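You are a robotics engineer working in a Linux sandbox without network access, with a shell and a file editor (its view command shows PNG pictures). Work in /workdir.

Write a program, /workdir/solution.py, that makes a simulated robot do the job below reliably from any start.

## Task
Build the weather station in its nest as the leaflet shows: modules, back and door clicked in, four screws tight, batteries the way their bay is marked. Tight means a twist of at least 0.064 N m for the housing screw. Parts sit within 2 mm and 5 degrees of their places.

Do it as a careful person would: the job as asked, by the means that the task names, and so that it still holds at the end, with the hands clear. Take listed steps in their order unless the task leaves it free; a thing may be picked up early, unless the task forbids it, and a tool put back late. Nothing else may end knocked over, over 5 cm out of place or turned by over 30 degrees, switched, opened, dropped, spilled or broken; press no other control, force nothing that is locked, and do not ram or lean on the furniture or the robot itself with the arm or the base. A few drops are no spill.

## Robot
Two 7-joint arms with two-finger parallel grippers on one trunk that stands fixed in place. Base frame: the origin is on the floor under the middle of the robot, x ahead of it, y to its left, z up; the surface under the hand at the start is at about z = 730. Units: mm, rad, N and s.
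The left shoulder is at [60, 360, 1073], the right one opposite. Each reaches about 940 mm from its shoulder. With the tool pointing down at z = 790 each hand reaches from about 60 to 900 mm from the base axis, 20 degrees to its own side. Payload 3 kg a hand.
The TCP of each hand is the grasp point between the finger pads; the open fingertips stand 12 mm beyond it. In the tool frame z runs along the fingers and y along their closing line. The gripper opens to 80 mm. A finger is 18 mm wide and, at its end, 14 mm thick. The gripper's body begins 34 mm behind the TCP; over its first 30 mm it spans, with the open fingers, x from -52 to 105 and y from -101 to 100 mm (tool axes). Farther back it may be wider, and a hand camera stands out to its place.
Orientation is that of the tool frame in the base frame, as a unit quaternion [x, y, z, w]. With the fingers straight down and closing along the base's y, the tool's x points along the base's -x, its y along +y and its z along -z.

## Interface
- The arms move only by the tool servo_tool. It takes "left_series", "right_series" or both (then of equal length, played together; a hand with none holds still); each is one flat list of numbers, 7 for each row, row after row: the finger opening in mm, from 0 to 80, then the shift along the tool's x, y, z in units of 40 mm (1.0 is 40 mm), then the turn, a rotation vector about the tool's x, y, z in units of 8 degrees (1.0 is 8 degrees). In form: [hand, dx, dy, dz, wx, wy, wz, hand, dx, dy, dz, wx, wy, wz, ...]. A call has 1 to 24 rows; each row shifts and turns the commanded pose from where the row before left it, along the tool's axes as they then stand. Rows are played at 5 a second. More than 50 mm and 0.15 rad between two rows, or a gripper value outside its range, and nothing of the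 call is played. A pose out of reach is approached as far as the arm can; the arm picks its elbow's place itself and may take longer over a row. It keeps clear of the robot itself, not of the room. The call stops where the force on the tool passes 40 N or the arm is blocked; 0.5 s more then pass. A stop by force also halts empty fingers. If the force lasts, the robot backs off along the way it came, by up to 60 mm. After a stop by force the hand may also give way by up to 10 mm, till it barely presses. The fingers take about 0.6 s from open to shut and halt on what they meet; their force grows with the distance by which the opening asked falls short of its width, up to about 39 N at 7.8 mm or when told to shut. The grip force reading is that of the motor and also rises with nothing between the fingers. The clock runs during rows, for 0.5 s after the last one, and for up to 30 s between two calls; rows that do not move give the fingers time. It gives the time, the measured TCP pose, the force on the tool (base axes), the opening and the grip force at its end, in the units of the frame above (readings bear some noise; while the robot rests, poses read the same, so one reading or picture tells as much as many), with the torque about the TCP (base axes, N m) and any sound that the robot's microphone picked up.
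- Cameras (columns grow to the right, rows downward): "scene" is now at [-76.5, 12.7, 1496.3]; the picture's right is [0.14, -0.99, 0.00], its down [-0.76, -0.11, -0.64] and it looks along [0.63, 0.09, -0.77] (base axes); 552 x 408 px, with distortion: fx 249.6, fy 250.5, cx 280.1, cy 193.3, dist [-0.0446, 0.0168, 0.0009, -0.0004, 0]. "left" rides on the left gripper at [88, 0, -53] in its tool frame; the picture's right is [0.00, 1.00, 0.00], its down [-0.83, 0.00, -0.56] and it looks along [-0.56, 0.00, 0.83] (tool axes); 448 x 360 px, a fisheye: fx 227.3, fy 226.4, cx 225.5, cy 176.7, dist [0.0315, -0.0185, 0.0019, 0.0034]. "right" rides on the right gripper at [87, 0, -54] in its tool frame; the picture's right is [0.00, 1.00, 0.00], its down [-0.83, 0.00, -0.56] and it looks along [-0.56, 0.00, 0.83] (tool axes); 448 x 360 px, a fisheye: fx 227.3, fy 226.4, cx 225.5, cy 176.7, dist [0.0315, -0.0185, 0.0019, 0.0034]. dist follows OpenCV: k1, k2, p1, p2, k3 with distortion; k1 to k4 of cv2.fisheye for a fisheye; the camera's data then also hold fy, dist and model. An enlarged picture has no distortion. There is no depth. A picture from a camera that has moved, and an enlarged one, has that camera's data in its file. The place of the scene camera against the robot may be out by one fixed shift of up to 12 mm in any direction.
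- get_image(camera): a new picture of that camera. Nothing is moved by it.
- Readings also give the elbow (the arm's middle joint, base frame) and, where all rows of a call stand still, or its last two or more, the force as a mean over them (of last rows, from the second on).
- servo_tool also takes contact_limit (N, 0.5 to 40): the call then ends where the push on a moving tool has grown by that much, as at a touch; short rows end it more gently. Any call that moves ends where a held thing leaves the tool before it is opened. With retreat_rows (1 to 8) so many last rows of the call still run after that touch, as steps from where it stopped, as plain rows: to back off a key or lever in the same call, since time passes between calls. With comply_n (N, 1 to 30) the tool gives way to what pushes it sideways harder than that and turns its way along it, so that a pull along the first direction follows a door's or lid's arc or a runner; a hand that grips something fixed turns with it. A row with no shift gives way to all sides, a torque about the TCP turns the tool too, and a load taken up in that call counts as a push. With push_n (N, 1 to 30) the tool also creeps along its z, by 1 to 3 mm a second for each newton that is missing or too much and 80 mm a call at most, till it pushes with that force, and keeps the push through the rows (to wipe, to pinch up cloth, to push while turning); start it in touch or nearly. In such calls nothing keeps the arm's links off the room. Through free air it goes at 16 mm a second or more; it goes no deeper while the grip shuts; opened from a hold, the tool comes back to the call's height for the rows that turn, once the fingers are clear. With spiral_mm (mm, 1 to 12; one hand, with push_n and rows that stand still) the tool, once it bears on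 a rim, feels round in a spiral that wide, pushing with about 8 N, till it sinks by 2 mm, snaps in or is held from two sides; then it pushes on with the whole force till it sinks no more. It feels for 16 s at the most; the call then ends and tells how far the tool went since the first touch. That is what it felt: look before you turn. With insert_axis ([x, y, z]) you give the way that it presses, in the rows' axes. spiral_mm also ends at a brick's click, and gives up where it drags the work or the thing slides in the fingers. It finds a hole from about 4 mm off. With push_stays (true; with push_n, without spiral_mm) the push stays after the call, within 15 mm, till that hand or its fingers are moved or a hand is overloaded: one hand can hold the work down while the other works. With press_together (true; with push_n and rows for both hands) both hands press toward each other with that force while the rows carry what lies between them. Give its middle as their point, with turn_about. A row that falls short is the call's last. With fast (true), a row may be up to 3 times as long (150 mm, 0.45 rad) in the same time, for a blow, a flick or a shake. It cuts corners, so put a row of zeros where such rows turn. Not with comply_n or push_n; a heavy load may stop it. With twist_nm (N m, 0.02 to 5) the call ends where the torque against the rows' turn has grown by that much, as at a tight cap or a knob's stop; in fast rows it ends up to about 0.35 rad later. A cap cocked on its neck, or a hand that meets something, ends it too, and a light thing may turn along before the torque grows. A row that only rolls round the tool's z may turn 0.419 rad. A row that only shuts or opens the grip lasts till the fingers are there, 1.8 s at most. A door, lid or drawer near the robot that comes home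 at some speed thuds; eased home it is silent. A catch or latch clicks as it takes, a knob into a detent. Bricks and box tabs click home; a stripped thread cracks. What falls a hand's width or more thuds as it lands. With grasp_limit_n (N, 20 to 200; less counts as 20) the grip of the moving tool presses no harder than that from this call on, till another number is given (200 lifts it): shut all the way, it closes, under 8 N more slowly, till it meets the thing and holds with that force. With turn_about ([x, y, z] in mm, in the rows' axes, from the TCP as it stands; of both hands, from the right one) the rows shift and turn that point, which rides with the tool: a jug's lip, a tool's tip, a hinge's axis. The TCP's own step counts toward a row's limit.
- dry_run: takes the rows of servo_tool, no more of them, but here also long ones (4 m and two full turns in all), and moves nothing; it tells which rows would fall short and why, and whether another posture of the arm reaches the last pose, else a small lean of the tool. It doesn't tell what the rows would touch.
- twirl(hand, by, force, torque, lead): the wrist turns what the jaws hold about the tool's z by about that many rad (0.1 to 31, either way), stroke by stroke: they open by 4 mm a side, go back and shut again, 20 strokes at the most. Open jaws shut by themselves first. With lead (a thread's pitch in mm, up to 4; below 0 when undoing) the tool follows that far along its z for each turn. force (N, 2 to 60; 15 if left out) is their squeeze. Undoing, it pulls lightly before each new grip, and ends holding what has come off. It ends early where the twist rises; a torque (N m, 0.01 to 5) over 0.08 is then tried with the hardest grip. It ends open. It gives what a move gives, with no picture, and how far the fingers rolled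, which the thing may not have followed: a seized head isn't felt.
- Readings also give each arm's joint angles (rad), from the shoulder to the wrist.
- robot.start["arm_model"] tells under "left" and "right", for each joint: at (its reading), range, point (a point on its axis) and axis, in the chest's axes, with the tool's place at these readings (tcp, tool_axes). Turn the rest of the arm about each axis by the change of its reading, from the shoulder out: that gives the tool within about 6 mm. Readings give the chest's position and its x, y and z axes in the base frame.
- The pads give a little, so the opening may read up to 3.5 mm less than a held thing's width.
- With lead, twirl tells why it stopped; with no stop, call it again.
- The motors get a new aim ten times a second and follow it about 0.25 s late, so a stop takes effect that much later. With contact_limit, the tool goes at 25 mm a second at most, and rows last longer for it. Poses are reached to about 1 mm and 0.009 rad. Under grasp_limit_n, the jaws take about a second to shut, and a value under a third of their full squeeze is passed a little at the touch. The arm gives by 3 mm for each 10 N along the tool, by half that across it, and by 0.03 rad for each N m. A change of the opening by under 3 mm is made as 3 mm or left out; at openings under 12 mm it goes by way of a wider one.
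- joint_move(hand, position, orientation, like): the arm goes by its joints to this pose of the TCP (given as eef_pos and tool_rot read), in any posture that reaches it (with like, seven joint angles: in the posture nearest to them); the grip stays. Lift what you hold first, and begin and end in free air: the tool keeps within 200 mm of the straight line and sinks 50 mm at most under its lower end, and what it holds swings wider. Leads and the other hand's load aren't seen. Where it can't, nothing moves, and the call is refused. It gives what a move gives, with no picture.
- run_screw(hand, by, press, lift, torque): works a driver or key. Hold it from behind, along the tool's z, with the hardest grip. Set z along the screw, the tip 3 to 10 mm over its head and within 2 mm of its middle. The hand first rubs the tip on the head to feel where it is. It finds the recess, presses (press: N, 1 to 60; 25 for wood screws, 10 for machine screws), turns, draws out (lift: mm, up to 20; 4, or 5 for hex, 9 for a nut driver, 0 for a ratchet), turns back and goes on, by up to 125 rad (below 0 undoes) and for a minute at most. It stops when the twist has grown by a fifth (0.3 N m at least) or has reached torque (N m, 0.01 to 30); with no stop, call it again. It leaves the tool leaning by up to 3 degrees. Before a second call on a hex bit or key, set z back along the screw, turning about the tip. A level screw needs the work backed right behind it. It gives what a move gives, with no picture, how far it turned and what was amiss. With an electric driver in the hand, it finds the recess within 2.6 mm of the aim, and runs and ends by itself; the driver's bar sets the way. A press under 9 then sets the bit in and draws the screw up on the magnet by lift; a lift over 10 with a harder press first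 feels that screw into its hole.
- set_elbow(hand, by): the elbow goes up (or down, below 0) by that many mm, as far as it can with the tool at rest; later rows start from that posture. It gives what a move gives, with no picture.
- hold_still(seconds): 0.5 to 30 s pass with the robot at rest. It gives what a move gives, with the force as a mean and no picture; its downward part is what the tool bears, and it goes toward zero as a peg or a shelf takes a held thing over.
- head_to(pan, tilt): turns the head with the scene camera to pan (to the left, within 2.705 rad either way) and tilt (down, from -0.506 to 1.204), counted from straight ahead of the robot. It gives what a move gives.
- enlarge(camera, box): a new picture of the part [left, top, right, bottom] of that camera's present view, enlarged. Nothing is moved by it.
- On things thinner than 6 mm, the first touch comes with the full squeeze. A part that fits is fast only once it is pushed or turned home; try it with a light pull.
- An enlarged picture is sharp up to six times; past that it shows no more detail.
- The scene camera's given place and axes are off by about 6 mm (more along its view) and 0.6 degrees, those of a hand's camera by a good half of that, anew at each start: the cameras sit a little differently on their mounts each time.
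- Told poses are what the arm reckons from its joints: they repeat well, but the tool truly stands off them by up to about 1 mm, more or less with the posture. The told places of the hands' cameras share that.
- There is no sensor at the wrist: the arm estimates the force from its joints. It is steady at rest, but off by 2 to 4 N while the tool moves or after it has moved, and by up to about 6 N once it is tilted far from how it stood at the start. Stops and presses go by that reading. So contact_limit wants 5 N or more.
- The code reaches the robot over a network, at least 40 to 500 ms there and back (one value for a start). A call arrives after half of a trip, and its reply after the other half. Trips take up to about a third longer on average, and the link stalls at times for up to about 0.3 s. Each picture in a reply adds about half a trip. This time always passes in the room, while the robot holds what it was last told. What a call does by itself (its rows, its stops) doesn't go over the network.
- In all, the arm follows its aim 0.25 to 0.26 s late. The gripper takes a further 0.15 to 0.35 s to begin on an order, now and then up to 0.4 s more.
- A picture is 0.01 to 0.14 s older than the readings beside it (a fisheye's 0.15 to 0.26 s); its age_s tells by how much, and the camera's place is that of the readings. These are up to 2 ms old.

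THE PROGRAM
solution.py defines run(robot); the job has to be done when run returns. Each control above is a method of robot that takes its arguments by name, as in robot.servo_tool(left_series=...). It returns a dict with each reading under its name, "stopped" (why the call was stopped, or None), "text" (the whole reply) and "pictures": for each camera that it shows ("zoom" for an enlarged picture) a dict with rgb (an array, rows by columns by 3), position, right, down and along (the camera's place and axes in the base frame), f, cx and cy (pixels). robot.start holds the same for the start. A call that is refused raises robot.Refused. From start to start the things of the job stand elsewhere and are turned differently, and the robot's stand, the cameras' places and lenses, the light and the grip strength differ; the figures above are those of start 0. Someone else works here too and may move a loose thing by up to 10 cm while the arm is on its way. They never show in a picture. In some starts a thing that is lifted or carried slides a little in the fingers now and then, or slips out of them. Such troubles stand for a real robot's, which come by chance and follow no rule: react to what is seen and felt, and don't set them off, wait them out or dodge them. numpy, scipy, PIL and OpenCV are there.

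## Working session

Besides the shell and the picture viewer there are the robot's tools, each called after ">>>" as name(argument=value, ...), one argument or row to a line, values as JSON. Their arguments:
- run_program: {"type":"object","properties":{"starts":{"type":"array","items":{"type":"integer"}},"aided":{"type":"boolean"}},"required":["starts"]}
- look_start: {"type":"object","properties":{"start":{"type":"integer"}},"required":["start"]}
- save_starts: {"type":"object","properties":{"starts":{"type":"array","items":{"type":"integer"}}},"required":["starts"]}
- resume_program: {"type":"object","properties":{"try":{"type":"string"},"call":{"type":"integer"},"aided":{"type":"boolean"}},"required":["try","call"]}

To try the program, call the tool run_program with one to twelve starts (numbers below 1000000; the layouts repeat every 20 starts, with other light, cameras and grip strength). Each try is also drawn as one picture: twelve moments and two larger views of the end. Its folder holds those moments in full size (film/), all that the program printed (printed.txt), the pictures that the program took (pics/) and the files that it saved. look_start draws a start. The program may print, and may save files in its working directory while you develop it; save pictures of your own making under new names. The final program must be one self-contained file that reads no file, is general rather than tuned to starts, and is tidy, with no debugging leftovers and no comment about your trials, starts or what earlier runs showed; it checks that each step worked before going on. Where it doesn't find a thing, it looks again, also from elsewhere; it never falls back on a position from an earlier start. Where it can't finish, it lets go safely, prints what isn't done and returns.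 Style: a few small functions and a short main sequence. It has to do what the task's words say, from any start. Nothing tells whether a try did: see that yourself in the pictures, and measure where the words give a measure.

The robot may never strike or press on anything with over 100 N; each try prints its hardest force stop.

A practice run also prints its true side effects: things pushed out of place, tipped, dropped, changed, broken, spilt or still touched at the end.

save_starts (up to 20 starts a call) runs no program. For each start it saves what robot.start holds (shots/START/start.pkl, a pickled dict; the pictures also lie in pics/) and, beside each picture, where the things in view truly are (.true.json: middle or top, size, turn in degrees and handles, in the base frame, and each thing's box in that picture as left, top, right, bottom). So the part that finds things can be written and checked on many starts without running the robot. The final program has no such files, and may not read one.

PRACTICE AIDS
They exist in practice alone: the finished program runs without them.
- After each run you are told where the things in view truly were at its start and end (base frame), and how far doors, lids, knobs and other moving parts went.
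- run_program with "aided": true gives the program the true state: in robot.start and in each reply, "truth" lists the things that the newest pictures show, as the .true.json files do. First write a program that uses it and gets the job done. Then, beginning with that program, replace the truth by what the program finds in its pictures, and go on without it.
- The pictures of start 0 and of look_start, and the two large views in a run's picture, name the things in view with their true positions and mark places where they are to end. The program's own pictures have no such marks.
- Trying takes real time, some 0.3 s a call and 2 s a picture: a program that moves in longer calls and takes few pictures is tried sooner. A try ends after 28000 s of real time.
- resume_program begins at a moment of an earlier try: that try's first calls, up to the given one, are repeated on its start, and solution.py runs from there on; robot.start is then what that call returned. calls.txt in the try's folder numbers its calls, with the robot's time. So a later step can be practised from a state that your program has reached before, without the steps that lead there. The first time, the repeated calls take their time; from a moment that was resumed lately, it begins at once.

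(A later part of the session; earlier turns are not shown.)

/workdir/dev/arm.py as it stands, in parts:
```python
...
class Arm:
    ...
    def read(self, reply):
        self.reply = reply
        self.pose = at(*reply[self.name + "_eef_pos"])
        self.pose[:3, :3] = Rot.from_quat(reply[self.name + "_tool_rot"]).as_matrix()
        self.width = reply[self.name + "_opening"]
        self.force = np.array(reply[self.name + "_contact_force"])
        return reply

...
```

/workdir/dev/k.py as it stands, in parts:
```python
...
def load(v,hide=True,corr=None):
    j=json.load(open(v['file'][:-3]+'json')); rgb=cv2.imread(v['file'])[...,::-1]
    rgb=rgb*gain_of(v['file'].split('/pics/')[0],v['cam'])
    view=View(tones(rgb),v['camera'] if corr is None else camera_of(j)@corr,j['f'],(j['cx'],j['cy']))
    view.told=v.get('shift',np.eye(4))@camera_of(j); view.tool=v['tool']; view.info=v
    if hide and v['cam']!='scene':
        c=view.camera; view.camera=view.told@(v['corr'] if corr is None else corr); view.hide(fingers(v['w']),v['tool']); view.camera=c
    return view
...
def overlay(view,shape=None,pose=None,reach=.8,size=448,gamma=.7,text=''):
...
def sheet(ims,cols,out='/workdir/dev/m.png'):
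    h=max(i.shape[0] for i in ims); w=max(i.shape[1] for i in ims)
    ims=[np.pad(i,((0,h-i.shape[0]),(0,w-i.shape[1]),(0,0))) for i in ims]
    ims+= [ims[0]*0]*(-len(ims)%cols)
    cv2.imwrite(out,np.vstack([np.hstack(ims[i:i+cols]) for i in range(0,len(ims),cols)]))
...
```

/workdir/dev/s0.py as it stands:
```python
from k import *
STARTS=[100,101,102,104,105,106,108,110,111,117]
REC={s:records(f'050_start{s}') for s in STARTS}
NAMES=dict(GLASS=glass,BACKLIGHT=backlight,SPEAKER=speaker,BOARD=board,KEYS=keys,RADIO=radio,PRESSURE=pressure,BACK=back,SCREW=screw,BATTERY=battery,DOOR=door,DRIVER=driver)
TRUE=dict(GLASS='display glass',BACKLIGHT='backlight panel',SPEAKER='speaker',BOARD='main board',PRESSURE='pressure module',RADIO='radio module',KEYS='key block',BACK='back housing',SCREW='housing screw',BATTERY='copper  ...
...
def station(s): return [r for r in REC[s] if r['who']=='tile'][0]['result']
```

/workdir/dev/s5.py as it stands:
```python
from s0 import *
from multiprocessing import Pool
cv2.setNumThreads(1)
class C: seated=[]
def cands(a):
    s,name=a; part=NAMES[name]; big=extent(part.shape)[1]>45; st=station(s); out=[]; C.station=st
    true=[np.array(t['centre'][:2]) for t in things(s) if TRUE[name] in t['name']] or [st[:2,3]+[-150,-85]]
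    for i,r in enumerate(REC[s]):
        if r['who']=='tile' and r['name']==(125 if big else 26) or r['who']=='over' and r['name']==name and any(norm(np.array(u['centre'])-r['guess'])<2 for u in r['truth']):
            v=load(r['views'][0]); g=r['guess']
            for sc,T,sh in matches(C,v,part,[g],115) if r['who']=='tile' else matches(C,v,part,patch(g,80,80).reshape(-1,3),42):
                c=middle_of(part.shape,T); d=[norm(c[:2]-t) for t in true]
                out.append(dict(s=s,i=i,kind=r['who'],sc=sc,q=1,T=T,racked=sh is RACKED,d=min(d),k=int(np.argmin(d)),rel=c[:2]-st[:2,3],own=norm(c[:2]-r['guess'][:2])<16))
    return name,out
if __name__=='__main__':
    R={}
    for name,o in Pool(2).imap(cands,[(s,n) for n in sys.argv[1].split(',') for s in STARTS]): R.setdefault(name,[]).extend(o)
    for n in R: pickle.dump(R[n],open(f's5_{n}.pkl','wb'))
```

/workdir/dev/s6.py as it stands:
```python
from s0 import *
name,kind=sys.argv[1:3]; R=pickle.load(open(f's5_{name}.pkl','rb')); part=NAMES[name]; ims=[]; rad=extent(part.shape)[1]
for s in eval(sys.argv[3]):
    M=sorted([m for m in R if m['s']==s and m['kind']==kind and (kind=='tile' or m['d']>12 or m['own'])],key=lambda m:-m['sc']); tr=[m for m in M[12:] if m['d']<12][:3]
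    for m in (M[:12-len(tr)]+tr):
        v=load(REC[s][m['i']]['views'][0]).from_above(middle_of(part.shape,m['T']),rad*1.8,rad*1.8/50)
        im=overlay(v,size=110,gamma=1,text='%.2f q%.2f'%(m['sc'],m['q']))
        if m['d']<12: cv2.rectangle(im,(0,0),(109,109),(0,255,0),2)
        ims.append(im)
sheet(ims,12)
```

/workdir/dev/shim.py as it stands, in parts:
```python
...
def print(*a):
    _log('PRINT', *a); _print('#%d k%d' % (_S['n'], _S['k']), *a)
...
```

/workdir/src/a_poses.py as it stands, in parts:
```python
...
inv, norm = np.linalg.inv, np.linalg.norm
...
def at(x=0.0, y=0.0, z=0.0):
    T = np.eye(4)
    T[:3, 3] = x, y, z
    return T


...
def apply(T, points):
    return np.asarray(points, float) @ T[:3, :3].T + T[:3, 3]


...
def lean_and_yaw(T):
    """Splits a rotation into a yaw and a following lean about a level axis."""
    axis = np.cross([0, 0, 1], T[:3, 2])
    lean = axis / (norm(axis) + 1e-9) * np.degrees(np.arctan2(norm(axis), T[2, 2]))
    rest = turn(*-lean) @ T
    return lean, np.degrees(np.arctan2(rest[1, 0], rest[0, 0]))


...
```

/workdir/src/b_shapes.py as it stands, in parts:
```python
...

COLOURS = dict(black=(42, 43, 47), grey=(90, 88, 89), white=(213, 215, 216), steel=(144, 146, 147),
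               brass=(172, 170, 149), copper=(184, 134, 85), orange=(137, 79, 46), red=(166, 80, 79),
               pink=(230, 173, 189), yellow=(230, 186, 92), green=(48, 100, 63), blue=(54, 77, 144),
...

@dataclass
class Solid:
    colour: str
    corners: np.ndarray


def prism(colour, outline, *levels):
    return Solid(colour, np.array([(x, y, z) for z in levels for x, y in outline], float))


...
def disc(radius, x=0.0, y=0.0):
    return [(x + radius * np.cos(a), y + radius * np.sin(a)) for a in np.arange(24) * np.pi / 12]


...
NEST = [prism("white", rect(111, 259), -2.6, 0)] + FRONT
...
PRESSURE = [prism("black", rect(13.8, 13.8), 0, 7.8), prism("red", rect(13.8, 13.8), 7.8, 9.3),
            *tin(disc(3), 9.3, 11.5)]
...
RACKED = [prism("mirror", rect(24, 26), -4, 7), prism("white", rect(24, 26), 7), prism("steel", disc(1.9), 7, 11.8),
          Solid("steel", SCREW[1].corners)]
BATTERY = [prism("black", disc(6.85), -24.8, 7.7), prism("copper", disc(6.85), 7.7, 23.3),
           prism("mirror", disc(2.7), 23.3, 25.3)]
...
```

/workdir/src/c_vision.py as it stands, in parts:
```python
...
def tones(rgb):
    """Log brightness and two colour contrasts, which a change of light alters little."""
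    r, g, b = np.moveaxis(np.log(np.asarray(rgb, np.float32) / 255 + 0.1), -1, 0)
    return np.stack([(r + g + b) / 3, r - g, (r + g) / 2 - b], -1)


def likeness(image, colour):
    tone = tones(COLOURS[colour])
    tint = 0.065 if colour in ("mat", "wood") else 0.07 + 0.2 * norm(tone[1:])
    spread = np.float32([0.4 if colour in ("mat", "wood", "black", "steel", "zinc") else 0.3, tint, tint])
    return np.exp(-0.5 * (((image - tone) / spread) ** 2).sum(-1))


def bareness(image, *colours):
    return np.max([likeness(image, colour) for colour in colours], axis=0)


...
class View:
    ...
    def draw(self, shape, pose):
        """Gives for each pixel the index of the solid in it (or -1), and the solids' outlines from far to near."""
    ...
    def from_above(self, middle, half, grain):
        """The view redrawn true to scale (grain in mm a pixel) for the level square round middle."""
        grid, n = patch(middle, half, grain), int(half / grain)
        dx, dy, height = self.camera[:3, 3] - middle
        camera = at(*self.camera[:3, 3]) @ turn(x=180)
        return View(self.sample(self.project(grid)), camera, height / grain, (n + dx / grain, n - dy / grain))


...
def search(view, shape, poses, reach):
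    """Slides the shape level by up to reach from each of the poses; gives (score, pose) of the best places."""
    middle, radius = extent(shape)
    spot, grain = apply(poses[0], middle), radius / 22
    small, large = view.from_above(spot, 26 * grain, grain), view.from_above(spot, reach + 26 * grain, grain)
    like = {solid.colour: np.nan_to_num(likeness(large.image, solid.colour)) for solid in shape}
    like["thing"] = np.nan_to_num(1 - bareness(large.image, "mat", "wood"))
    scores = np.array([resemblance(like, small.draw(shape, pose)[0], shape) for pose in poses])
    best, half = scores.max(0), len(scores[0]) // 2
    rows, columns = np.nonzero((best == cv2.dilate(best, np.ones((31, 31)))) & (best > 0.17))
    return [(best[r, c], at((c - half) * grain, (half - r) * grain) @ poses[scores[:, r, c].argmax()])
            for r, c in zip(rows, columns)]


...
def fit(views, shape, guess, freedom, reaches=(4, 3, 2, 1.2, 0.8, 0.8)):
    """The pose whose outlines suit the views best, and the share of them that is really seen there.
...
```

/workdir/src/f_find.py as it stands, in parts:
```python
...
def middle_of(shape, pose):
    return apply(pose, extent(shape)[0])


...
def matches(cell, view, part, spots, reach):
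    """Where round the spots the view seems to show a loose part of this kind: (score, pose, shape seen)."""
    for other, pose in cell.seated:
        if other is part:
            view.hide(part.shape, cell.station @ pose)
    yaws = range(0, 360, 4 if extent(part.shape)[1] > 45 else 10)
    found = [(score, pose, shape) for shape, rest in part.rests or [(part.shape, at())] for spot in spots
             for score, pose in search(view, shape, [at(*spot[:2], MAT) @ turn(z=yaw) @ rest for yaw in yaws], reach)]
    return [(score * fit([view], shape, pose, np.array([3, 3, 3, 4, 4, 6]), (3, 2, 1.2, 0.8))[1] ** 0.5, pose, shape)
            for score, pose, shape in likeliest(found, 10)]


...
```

View /workdir/dev/m.png

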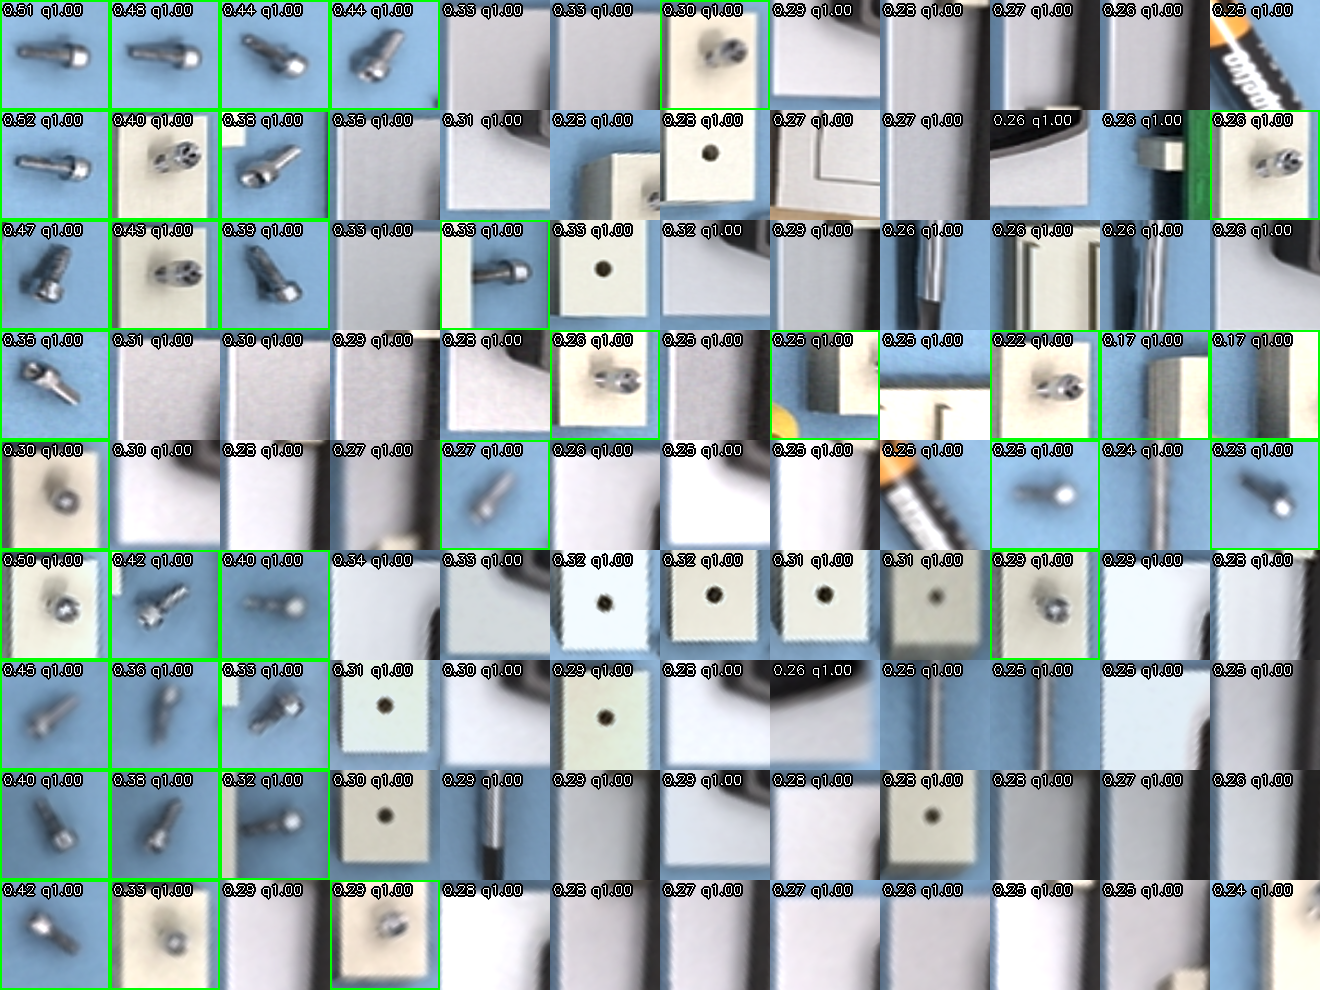

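```bash
cd /workdir && python3 - <<'E'
p='src/b_shapes.py'; s=open(p).read()
a=s.index('RACKED = '); b=s.index('BATTERY = ')
s=s[:a]+'RACKED = [prism("steel", disc(1.9), 7, 11.8), Solid("steel", SCREW[1].corners)]\n'+s[b:]
open(p,'w').write(s)
p='src/c_vision.py'; s=open(p).read()
s=s.replace('''1 - bareness(large.image, "mat", "wood"))''','''1 - bareness(large.image, *{"mat", "wood", "white"} - set(like)))''')
s=s.replace("spot, grain = apply(poses[0], middle), radius / 22","spot, grain = apply(poses[0], middle), max(radius / 22, 0.55)")
s=s.replace('''    return np.exp(-0.5 * (((image - tone) / spread) ** 2).sum(-1))''','''    off = (image - tone) / spread
    off[..., 0] = np.clip(off[..., 0], 0 if colour == "black" else -9, 0 if colour == "white" else 9)
    return np.exp(-0.5 * (off ** 2).sum(-1))''')
s=s.replace('''0.4 if colour in ("mat", "wood", "black", "steel", "zinc") else 0.3''','''0.2 if colour == "white" else 0.35''')
open(p,'w').write(s)
p='src/f_find.py'; s=open(p).read()
s=s.replace('''    for other, pose in cell.seated:
        if other is part:''','''    view.image[view.draw(NEST, cell.station)[0] == 0] = np.nan
    for other, pose in cell.seated:
        if other is part:''')
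open(p,'w').write(s)
E
cd dev; python3 - <<'E'
from s0 import *
P=pickle.load(open('s1.pkl','rb')); ims=[]
for p in P:
    if p['name']=='PRESSURE' and p['t']['centre'][2]<740:
        c=middle_of(PRESSURE,p['pose']); r=min([r for r in REC[p['s']] if r['who']=='tile' and r['name']==26],key=lambda r:abs(r['guess']-c)[:2].max())
        v=load(r['views'][0]); T=fit([v],PRESSURE,p['pose'],np.array([4,4,.01,.01,.01,.01]))[0]; w=v.from_above(middle_of(PRESSURE,T),26*.55,.55); idx=w.draw(PRESSURE,T)[0]; ar=cv2.dilate((idx>=0).astype(np.uint8),np.ones((7,7)))>0
        o=''
        for k,col in ((0,'black'),(1,'red'),(3,'steel')):
            m=idx==k; L=likeness(w.image,col)
            if m.any(): o+=' %s n%d in%.2f out%.2f %s'%(col,m.sum(),L[m].mean(),L[ar&~m].mean(),np.median(w.image[m],0))
        th=1-bareness(w.image,'mat','wood','white'); print(p['s'],p['t']['tilt'],o,'thing %.2f %.2f'%(th[idx>=0].mean(),th[ar&(idx<0)].mean()),max([m[0] for m in search(v,PRESSURE,[T],3)],default=0))
        ims.append(overlay(v.from_above(c,25,.25),PRESSURE,T,reach=0,size=300,gamma=.8))
sheet(ims,4)
E
```

```text
101 90  black n1261 in0.17 out0.00 [-1.44  0.09  0.12] red n99 in0.59 out0.03 [-0.58  0.48  0.32] thing 0.99 0.37 0.4073398953863742
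102 90  black n947 in0.31 out0.06 [-1.02  0.03  0.  ] red n121 in0.33 out0.04 [-0.89  0.15  0.23] thing 0.88 0.70 0.38105189781175
105 0  black n580 in0.02 out0.01 [-1.67  0.14  0.23] red n625 in0.47 out0.05 [-0.75  0.76  0.43] steel n108 in0.21 out0.01 [-0.32  0.13  0.07] thing 0.98 0.46 0.27540078636430415
108 90  black n1121 in0.08 out0.00 [-1.27  0.13  0.17] red n110 in0.43 out0.06 [-0.37  0.4   0.34] thing 0.98 0.46 0.3010006728314488
```

View /workdir/dev/m.png

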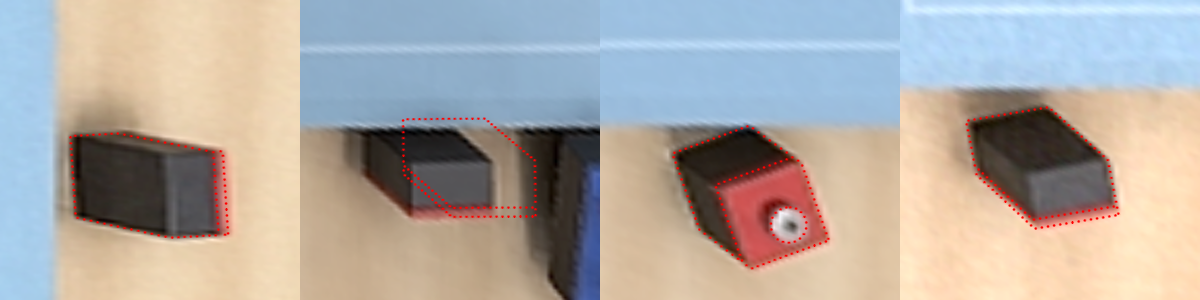

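```bash
cd /workdir && python3 - <<'E'
p='src/b_shapes.py'; s=open(p).read()
a=s.index('COLOURS = '); b=s.index('\n\n\n@dataclass\nclass Solid')
s=s[:a]+'''COLOURS = dict(black=(44, 44, 46), grey=(90, 88, 89), white=(213, 215, 216), steel=(144, 146, 147),
               brass=(172, 170, 149), copper=(184, 134, 85), orange=(137, 79, 46), red=(166, 80, 79),
               pink=(230, 173, 189), yellow=(230, 186, 92), green=(48, 100, 63), blue=(54, 77, 144),
               zinc=(112, 118, 130), mat=(125, 162, 195), wood=(218, 190, 152), mirror=(np.nan,) * 3)
SPREADS = dict(black=(0.3, 0.25), white=(0.2, 0.08), mat=(0.4, 0.065), wood=(0.4, 0.065))'''+s[b:]
open(p,'w').write(s)
p='src/c_vision.py'; s=open(p).read()
a=s.index('def likeness'); b=s.index('def bareness')
s=s[:a]+'''def likeness(image, colour):
    """From 0 to 1. A colour spreads in brightness and in tint; nothing is darker than black or brighter than white."""
    tone = tones(COLOURS[colour])
    light, tint = SPREADS.get(colour, (0.35, 0.08 + 0.2 * norm(tone[1:])))
    off = (np.clip(image, np.float32([-1.3, -9, -9]), np.float32([-0.06, 9, 9])) - tone) / np.float32([light, tint, tint])
    return np.exp(-0.5 * (off ** 2).sum(-1))


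'''+s[b:]
open(p,'w').write(s)
E
cd dev; time OMP_NUM_THREADS=1 python3 s5.py SCREW,PRESSURE,RADIO,BATTERY && python3 s7.py SCREW,PRESSURE,RADIO,BATTERY; python3 s6.py SCREW tile "[100,101,105,108]" && cp m.png m1.png && python3 s6.py PRESSURE tile "[101,102,105,108]" && python3 -c "
import cv2,numpy as np
cv2.imwrite('m.png',np.vstack([cv2.imread('m1.png'),cv2.imread('m.png')]))"
```

```text
SCREW     tile | sc ranks[5, 7, 10, 12, 19, 93, 94, 95, 95, 95, 95, 97] r0.00 T0.00 101 [-94.   1.]
SCREW     over | sc ranks[2, 2, 2, 2, 3, 3, 3, 4, 5, 6, 7, 7] r0.00 T0.00 102 [-112.   52.]
PRESSURE  tile | sc ranks[6, 19, 27, 77, 82] r0.00 T0.00 102 [148. 440.]
PRESSURE  over | sc ranks[] r1.61 T0.32 100 [-38. -65.]
RADIO     tile | sc ranks[] r1.66 T0.38 106 [  51. -466.]
RADIO     over | sc ranks[] r1.88 T0.27 111 [ -71. -250.]
BATTERY   tile | sc ranks[6] r0.68 T0.21 100 [199. 474.]
BATTERY   over | sc ranks[] r1.10 T0.30 100 [-159.  -44.]
real	2m30.439s
user	4m44.748s
sys	0m8.523s
```

View /workdir/dev/m.png

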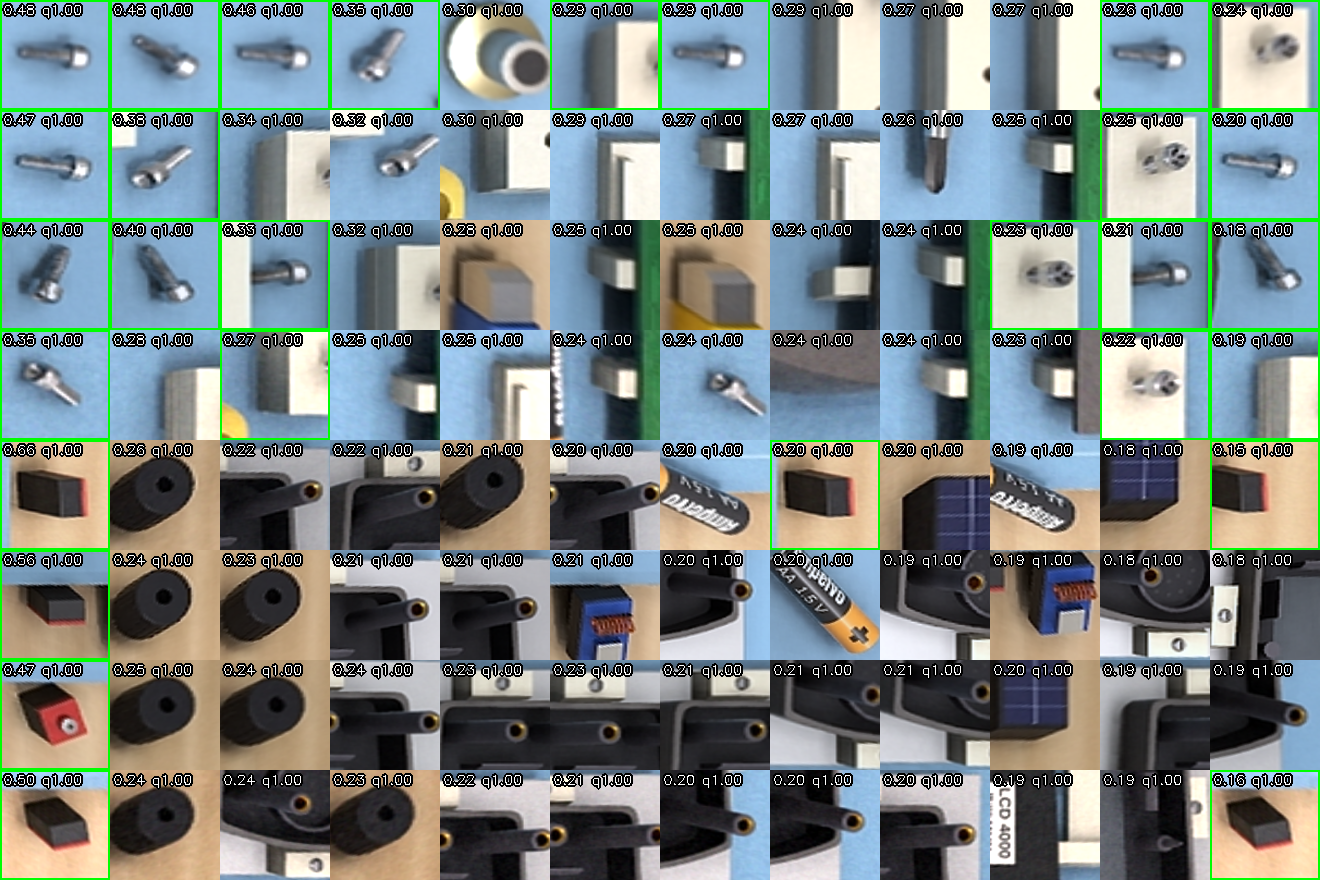

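```bash
cd /workdir/dev; python3 - <<'E'
s=open('s0.py').read()
s=s.replace("def things(s): return [r for r in REC[s] if r['who']=='things'][0]['result']","""def things(s):
    T=[]
    for t in [r for r in REC[s] if r['who']=='things'][0]['result']:
        if all(u['name']!=t['name'] or norm(np.subtract(u['centre'],t['centre']))>6 for u in T): T.append(t)
    return T""")
open('s0.py','w').write(s)
E
python3 - <<'E'
from s0 import *
P=pickle.load(open('s1.pkl','rb')); ims=[]
for p in P:
    if p['name']=='SCREW' and p['t']['centre'][2]>748:
        c=np.array(p['t']['centre'],float); o='%d'%p['s']
        for kind in('tile','over'):
            r=min([r for r in REC[p['s']] if r['who']==kind and r['name'] in(26,'SCREW')],key=lambda r:abs(r['guess']-c)[:2].max())
            v=load(r['views'][0]); sc,T=max(search(v,RACKED,[at(*c-(0,0,8))],4),key=lambda m:m[0],default=(0,at(*c-(0,0,8)))); w=v.from_above(middle_of(RACKED,T),26*.55,.55); idx=w.draw(RACKED,T)[0]; ar=cv2.dilate((idx>=0).astype(np.uint8),np.ones((7,7)))>0
            m=idx>=0; L=likeness(w.image,'steel'); th=1-bareness(w.image,'mat','wood','white')
            o+=' | sc%.2f q%.2f st %.2f/%.2f th %.2f/%.2f in%s out%s'%(sc,fit([v],RACKED,T,np.array([3,3,3,4,4,6]),(3,2,1.2,.8))[1],L[m].mean(),L[ar&~m].mean(),th[m].mean(),th[ar&~m].mean(),np.median(w.image[m],0),np.median(w.image[ar&~m],0))
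        V=[load(x) for x in REC[p['s']][p['i']+1]['views']]; f=[fit(V,sh,T,np.array([5,5,3,3,3,8])) for sh in (RACKED,SCREW)]
        print(o,*['q%.2f%s%s'%(q,(middle_of(SCREW,F)-c).round(1),lean_and_yaw(F)[0][:2].round()) for F,q in f])
E
```

```text
100 | sc0.34 q0.55 st 0.60/0.29 th 0.82/0.67 in[-0.41  0.03  0.04] out[-0.12  0.04  0.09] | sc0.35 q0.30 st 0.63/0.30 th 0.84/0.66 in[-0.48  0.04  0.04] out[-0.11  0.05  0.09] q0.77[ 0.2 -0.  -0.3][1. 1.] q0.60[ 1.2  0.4 -0.4][ 5. -7.]
101 | sc0.30 q0.55 st 0.67/0.39 th 0.55/0.44 in[-0.25  0.01  0.01] out[-0.12  0.02  0.06] | sc0.34 q0.35 st 0.78/0.54 th 0.78/0.43 in[-0.48 -0.    0.  ] out[-0.13  0.01  0.06] q0.52[0.8 0.8 1.3][-0.  0.] q0.51[ 1.7  1.1 -0.3][ 5. -7.]
101 | sc0.31 q0.30 st 0.67/0.40 th 0.61/0.46 in[-0.33  0.    0.  ] out[-0.22  0.02  0.05] | sc0.36 q0.35 st 0.76/0.51 th 0.71/0.35 in[-0.39 -0.01  0.  ] out[-0.06  0.01  0.06] q0.66[0.2 1.1 0.8][-0.  0.] q0.72[ 0.6  0.9 -0.1][-2. -1.]
102 | sc0.27 q0.45 st 0.66/0.49 th 0.72/0.38 in[-0.48  0.    0.  ] out[-0.    0.01  0.05] | sc0.25 q0.30 st 0.59/0.44 th 0.75/0.44 in[-0.49  0.02  0.03] out[-0.06  0.01  0.06] q0.83[ 0.2  0.3 -0. ][0. 2.] q0.70[ 0.8 -0.1 -0. ][-3. -3.]
105 | sc0.36 q0.40 st 0.68/0.39 th 0.76/0.49 in[-0.46  0.   -0.  ] out[-0.24  0.01  0.06] | sc0.26 q0.35 st 0.55/0.34 th 0.85/0.74 in[-0.51  0.04  0.06] out[-0.21  0.05  0.09] q0.49[-0.2  0.8  3.3][-1.  1.] q0.60[0.7 0.2 0.2][-1. -4.]
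106 | sc0.27 q0.50 st 0.69/0.51 th 0.71/0.47 in[-0.46 -0.02 -0.02] out[-0.28 -0.01  0.04] | sc0.31 q0.35 st 0.90/0.69 th 0.73/0.37 in[-0.44 -0.02  0.  ] out[-0.17 -0.    0.03] q0.78[-0.4  0.  -0.1][-0.  0.] q0.65[0.5 0.5 0. ][ 5. -8.]
108 | sc0.31 q0.65 st 0.62/0.25 th 0.69/0.66 in[-0.31  0.03  0.03] out[-0.02  0.05  0.1 ] | sc0.30 q0.35 st 0.66/0.27 th 0.62/0.67 in[-0.31  0.03  0.03] out[-0.12  0.05  0.09] q0.53[-0.1  0.1  2.8][-1. -1.] q0.41[ 1.  -0.1 -1.5][ 0. -1.]
108 | sc0.28 q0.65 st 0.58/0.25 th 0.67/0.68 in[-0.29  0.03  0.03] out[-0.02  0.05  0.1 ] | sc0.29 q0.35 st 0.61/0.25 th 0.56/0.65 in[-0.25  0.03  0.04] out[-0.05  0.05  0.09] q0.48[-0.3 -0.2  3.1][-0.  1.] q0.31[ 1.3 -0.1  3. ][-3. -6.]
108 | sc0.29 q0.55 st 0.59/0.25 th 0.67/0.66 in[-0.3   0.03  0.03] out[-0.01  0.06  0.09] | sc0.38 q0.35 st 0.72/0.33 th 0.73/0.59 in[-0.36  0.02  0.03] out[-0.1   0.04  0.08] q0.75[0.1 0.1 0.3][-0.  1.] q0.66[1.2 0.3 0.3][ 2. -9.]
110 | sc0.35 q0.70 st 0.63/0.29 th 0.78/0.62 in[-0.41  0.02  0.02] out[-0.    0.04  0.09] | sc0.29 q0.35 st 0.71/0.48 th 0.89/0.73 in[-0.55  0.01  0.01] out[-0.29  0.04  0.08] q0.65[-0.   0.2 -0.4][-1.  1.] q0.46[-0.1  0.2  3.5][ 2. -4.]
110 | sc0.33 q0.60 st 0.64/0.30 th 0.71/0.61 in[-0.35  0.02  0.02] out[0.   0.04 0.09] | sc0.34 q0.30 st 0.63/0.35 th 0.83/0.59 in[-0.54  0.01  0.01] out[-0.11  0.03  0.08] q0.76[-0.2 -0.  -0.3][-1.  1.] q0.75[ 0.2 -0.4 -0.3][-5. -2.]
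111 | sc0.32 q0.65 st 0.76/0.54 th 0.69/0.39 in[-0.42 -0.02 -0.03] out[-0.13 -0.03 -0.02] | sc0.34 q0.30 st 0.68/0.42 th 0.76/0.44 in[-0.44  0.02  0.04] out[-0.05  0.02  0.06] q0.66[-0.2  0.4  1.7][-0.  1.] q0.73[ 0.2 -0.2 -0.5][-2. -1.]
117 | sc0.31 q0.55 st 0.59/0.35 th 0.86/0.62 in[-0.45  0.03  0.03] out[-0.12  0.04  0.08] | sc0.29 q0.30 st 0.59/0.39 th 0.87/0.61 in[-0.61  0.01  0.02] out[-0.12  0.03  0.08] q0.80[-0.6  0.2  0.4][-0.  1.] q0.63[0.5 0.6 0.4][ 4. -8.]
```

```bash
cd /workdir && ls && wc -l src/*.py && cat src/a_poses.py src/b_shapes.py
```

```text
build.py
dev
pics
runs
shots
solution.py
src
start0
truth.txt
   71 src/a_poses.py
   93 src/b_shapes.py
  241 src/c_vision.py
   99 src/d_parts.py
  257 src/e_robot.py
  139 src/f_find.py
  208 src/g_handle.py
  133 src/h_job.py
 1241 total
import itertools
from dataclasses import dataclass

import cv2
import numpy as np
from scipy.ndimage import gaussian_filter1d
from scipy.spatial.transform import Rotation

inv, norm = np.linalg.inv, np.linalg.norm


class Trouble(Exception):
    """A step did not work out, and may be tried again."""


class Lost(Exception):
    """The job can't go on."""


# ------------------------------------------------- poses: 4x4, in mm and degrees

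def at(x=0.0, y=0.0, z=0.0):
    T = np.eye(4)
    T[:3, 3] = x, y, z
    return T


def turn(x=0.0, y=0.0, z=0.0):
    """A rotation, given by its rotation vector."""
    T = np.eye(4)
    T[:3, :3] = Rotation.from_rotvec([x, y, z], degrees=True).as_matrix()
    return T


def nudge(six):
    return at(*six[:3]) @ turn(*six[3:])


def rotvec(T):
    return Rotation.from_matrix(T[:3, :3]).as_rotvec(degrees=True)


def apply(T, points):
    return np.asarray(points, float) @ T[:3, :3].T + T[:3, 3]


def wrap(angle, middle=0.0):
    return (angle - middle + 180) % 360 - 180 + middle


def lean_and_yaw(T):
    """Splits a rotation into a yaw and a following lean about a level axis."""
    axis = np.cross([0, 0, 1], T[:3, 2])
    lean = axis / (norm(axis) + 1e-9) * np.degrees(np.arctan2(norm(axis), T[2, 2]))
    rest = turn(*-lean) @ T
    return lean, np.degrees(np.arctan2(rest[1, 0], rest[0, 0]))


def yaw_of(tool):
    return lean_and_yaw(tool @ DOWN)[1]


def hand_at(point, yaw):
    """The tool pointing down; at yaw 0 it closes along y, its camera toward the robot."""
    return at(*point) @ turn(z=yaw) @ DOWN


DOWN = turn(y=180)
UP = np.array([0.0, 0.0, 1.0])


# ------------------------------------------------- what things look like
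# A shape is a list of convex solids of one colour each. Its frame is the station's (y along
# it toward the battery bay, z up), with the origin in the middle of its underside.

COLOURS = dict(black=(44, 44, 46), grey=(90, 88, 89), white=(213, 215, 216), steel=(144, 146, 147),
               brass=(172, 170, 149), copper=(184, 134, 85), orange=(137, 79, 46), red=(166, 80, 79),
               pink=(230, 173, 189), yellow=(230, 186, 92), green=(48, 100, 63), blue=(54, 77, 144),
               zinc=(112, 118, 130), mat=(125, 162, 195), wood=(218, 190, 152), mirror=(np.nan,) * 3)
SPREADS = dict(black=(0.3, 0.25), white=(0.2, 0.08), mat=(0.4, 0.065), wood=(0.4, 0.065))


@dataclass
class Solid:
    colour: str
    corners: np.ndarray


def prism(colour, outline, *levels):
    return Solid(colour, np.array([(x, y, z) for z in levels for x, y in outline], float))


def lathe(colour, *rings):
    """A round solid through rings of (radius, z)."""
    return Solid(colour, np.array([(x, y, z) for radius, z in rings for x, y in disc(radius)]))


def tin(outline, bottom, top):
    """A metal body: its sides mirror what is near, so only its top has a known look."""
    return [prism("mirror", outline, bottom, top), prism("steel", outline, top)]


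def rect(width, length, x=0.0, y=0.0):
    return [(x + i * width / 2, y + j * length / 2) for i in (-1, 1) for j in (-1, 1)]


def disc(radius, x=0.0, y=0.0):
    return [(x + radius * np.cos(a), y + radius * np.sin(a)) for a in np.arange(24) * np.pi / 12]


def mirrored(half):
    return [(side * x, y) for x, y in half for side in (-1, 1)]


def socket(colour, width, length, y):
    """The four walls on the board round a module of this size."""
    walls = [rect(width + 4, 1.5, 0, y + side * (length / 2 + 1.25)) for side in (-1, 1)]
    walls += [rect(1.5, length + 4, side * (width / 2 + 1.25), y) for side in (-1, 1)]
    return [prism(colour, wall, 1.6, 5.3) for wall in walls]


def corners_of(shape):
    return np.vstack([solid.corners for solid in shape])


HOLES = [(-28, -96), (28, -96), (-18, 106), (18, 106)]
CASE = mirrored([(6, -117.4), (17, -116.1), (29, -113.4), (40.5, -109.3), (42.3, -106.3), (29.3, 112.2),
                 (28.2, 116.2), (23, 117.5)])
PANEL = mirrored([(24.9, -76.8), (17.4, 76.8)])

FRONT = ([prism("grey", CASE, 3, 13.7)] + [prism("grey", disc(3.8, *hole), 14, 31.9) for hole in HOLES]
         + [prism("yellow", disc(2.85, *hole), 31.9) for hole in HOLES])
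NEST = [prism("white", rect(111, 259), -2.6, 0)] + FRONT
GLASS = [prism("mirror", PANEL, 0, 3), prism("black", PANEL, 3), prism("pink", rect(42.2, 5.2, 0, -71.6), 3),
         prism("white", rect(14.1, 30.1, 0, -35), 3)]
BACKLIGHT = [prism("white", PANEL, 0, 3), prism("yellow", rect(43.8, 6.1, 0, -74.2), 3)]
SPEAKER = [prism("brass", disc(13), 0, 2.8), *tin(disc(7.4), 2.8, 13), prism("black", disc(4.9), 13)]
BOARD = [prism("green", rect(55, 146), 0, 1.6), prism("black", rect(12, 12, 0, 55), 1.6, 2.4),
         *socket("white", 14, 14, -56), *socket("white", 30, 18, -28.1), *socket("black", 40, 12, 1),
         *tin(rect(18, 18, 0, 26), 1.6, 11.5)]
PRESSURE = [prism("black", rect(13.8, 13.8), 0, 7.8), prism("red", rect(13.8, 13.8), 7.8, 9.3),
            *tin(disc(3), 9.3, 11.5)]
RADIO = [prism("black", rect(29.8, 17.8), 0, 6.2), prism("blue", rect(29.8, 17.8), 6.2, 7.7),
         *tin(rect(11, 10, -6.5), 7.7, 10.8), prism("mirror", rect(6, 17, 9), 7.7, 14)]
KEYS = [prism("orange", rect(39.4, 11.8), 0, 12.6)] + [prism("orange", rect(6, 6, 9.75 * k - 14.6), 12.6, 20.5)
                                                       for k in range(4)]
BACK = [prism("grey", CASE, 0, 22.2), prism("white", rect(34.1, 50.2, 0, -51.9), 24),
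        prism("black", rect(39, 59.8, 0, 67), 24)] + [prism("black", disc(2.3, *hole), 24) for hole in HOLES]
SCREW = [lathe("zinc", (1.15, 0), (1.9, 0.9), (1.9, 11.8)), lathe("zinc", (3.5, 11.8), (3.5, 15), (2.8, 16))]
RACKED = [prism("steel", disc(1.9), 7, 11.8), Solid("steel", SCREW[1].corners)]
BATTERY = [prism("black", disc(6.85), -24.8, 7.7), prism("copper", disc(6.85), 7.7, 23.3),
           prism("mirror", disc(2.7), 23.3, 25.3)]
DOOR = [prism("grey", rect(37.8, 58.9), 0, 2), prism("grey", rect(2.5, 24), 2, 6)]
DRIVER = [lathe("black", (0.6, 0), (2.5, 4), (2.5, 14)), prism("steel", disc(2.6), 14, 100),
          lathe("yellow", (9, 100), (13, 105), (12.5, 125)), lathe("grey", (12.5, 125), (16, 150), (16.4, 188)),
          lathe("yellow", (16.4, 188), (15, 198), (7, 204))]


def fingers(opening):
    """What the hand itself hides from its camera, in the tool frame."""
    pads = [rect(19, 16, 0, side * (opening / 2 + 7.5)) for side in (-1, 1)]
    arms = [rect(24, 36, 0, side * (opening / 2 + 23)) for side in (-1, 1)]
    return ([prism("black", pad, -8, 12.5) for pad in pads] + [prism("steel", arm, -34, -6) for arm in arms]
            + [prism("steel", rect(40, 200), -40, -33)])
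```

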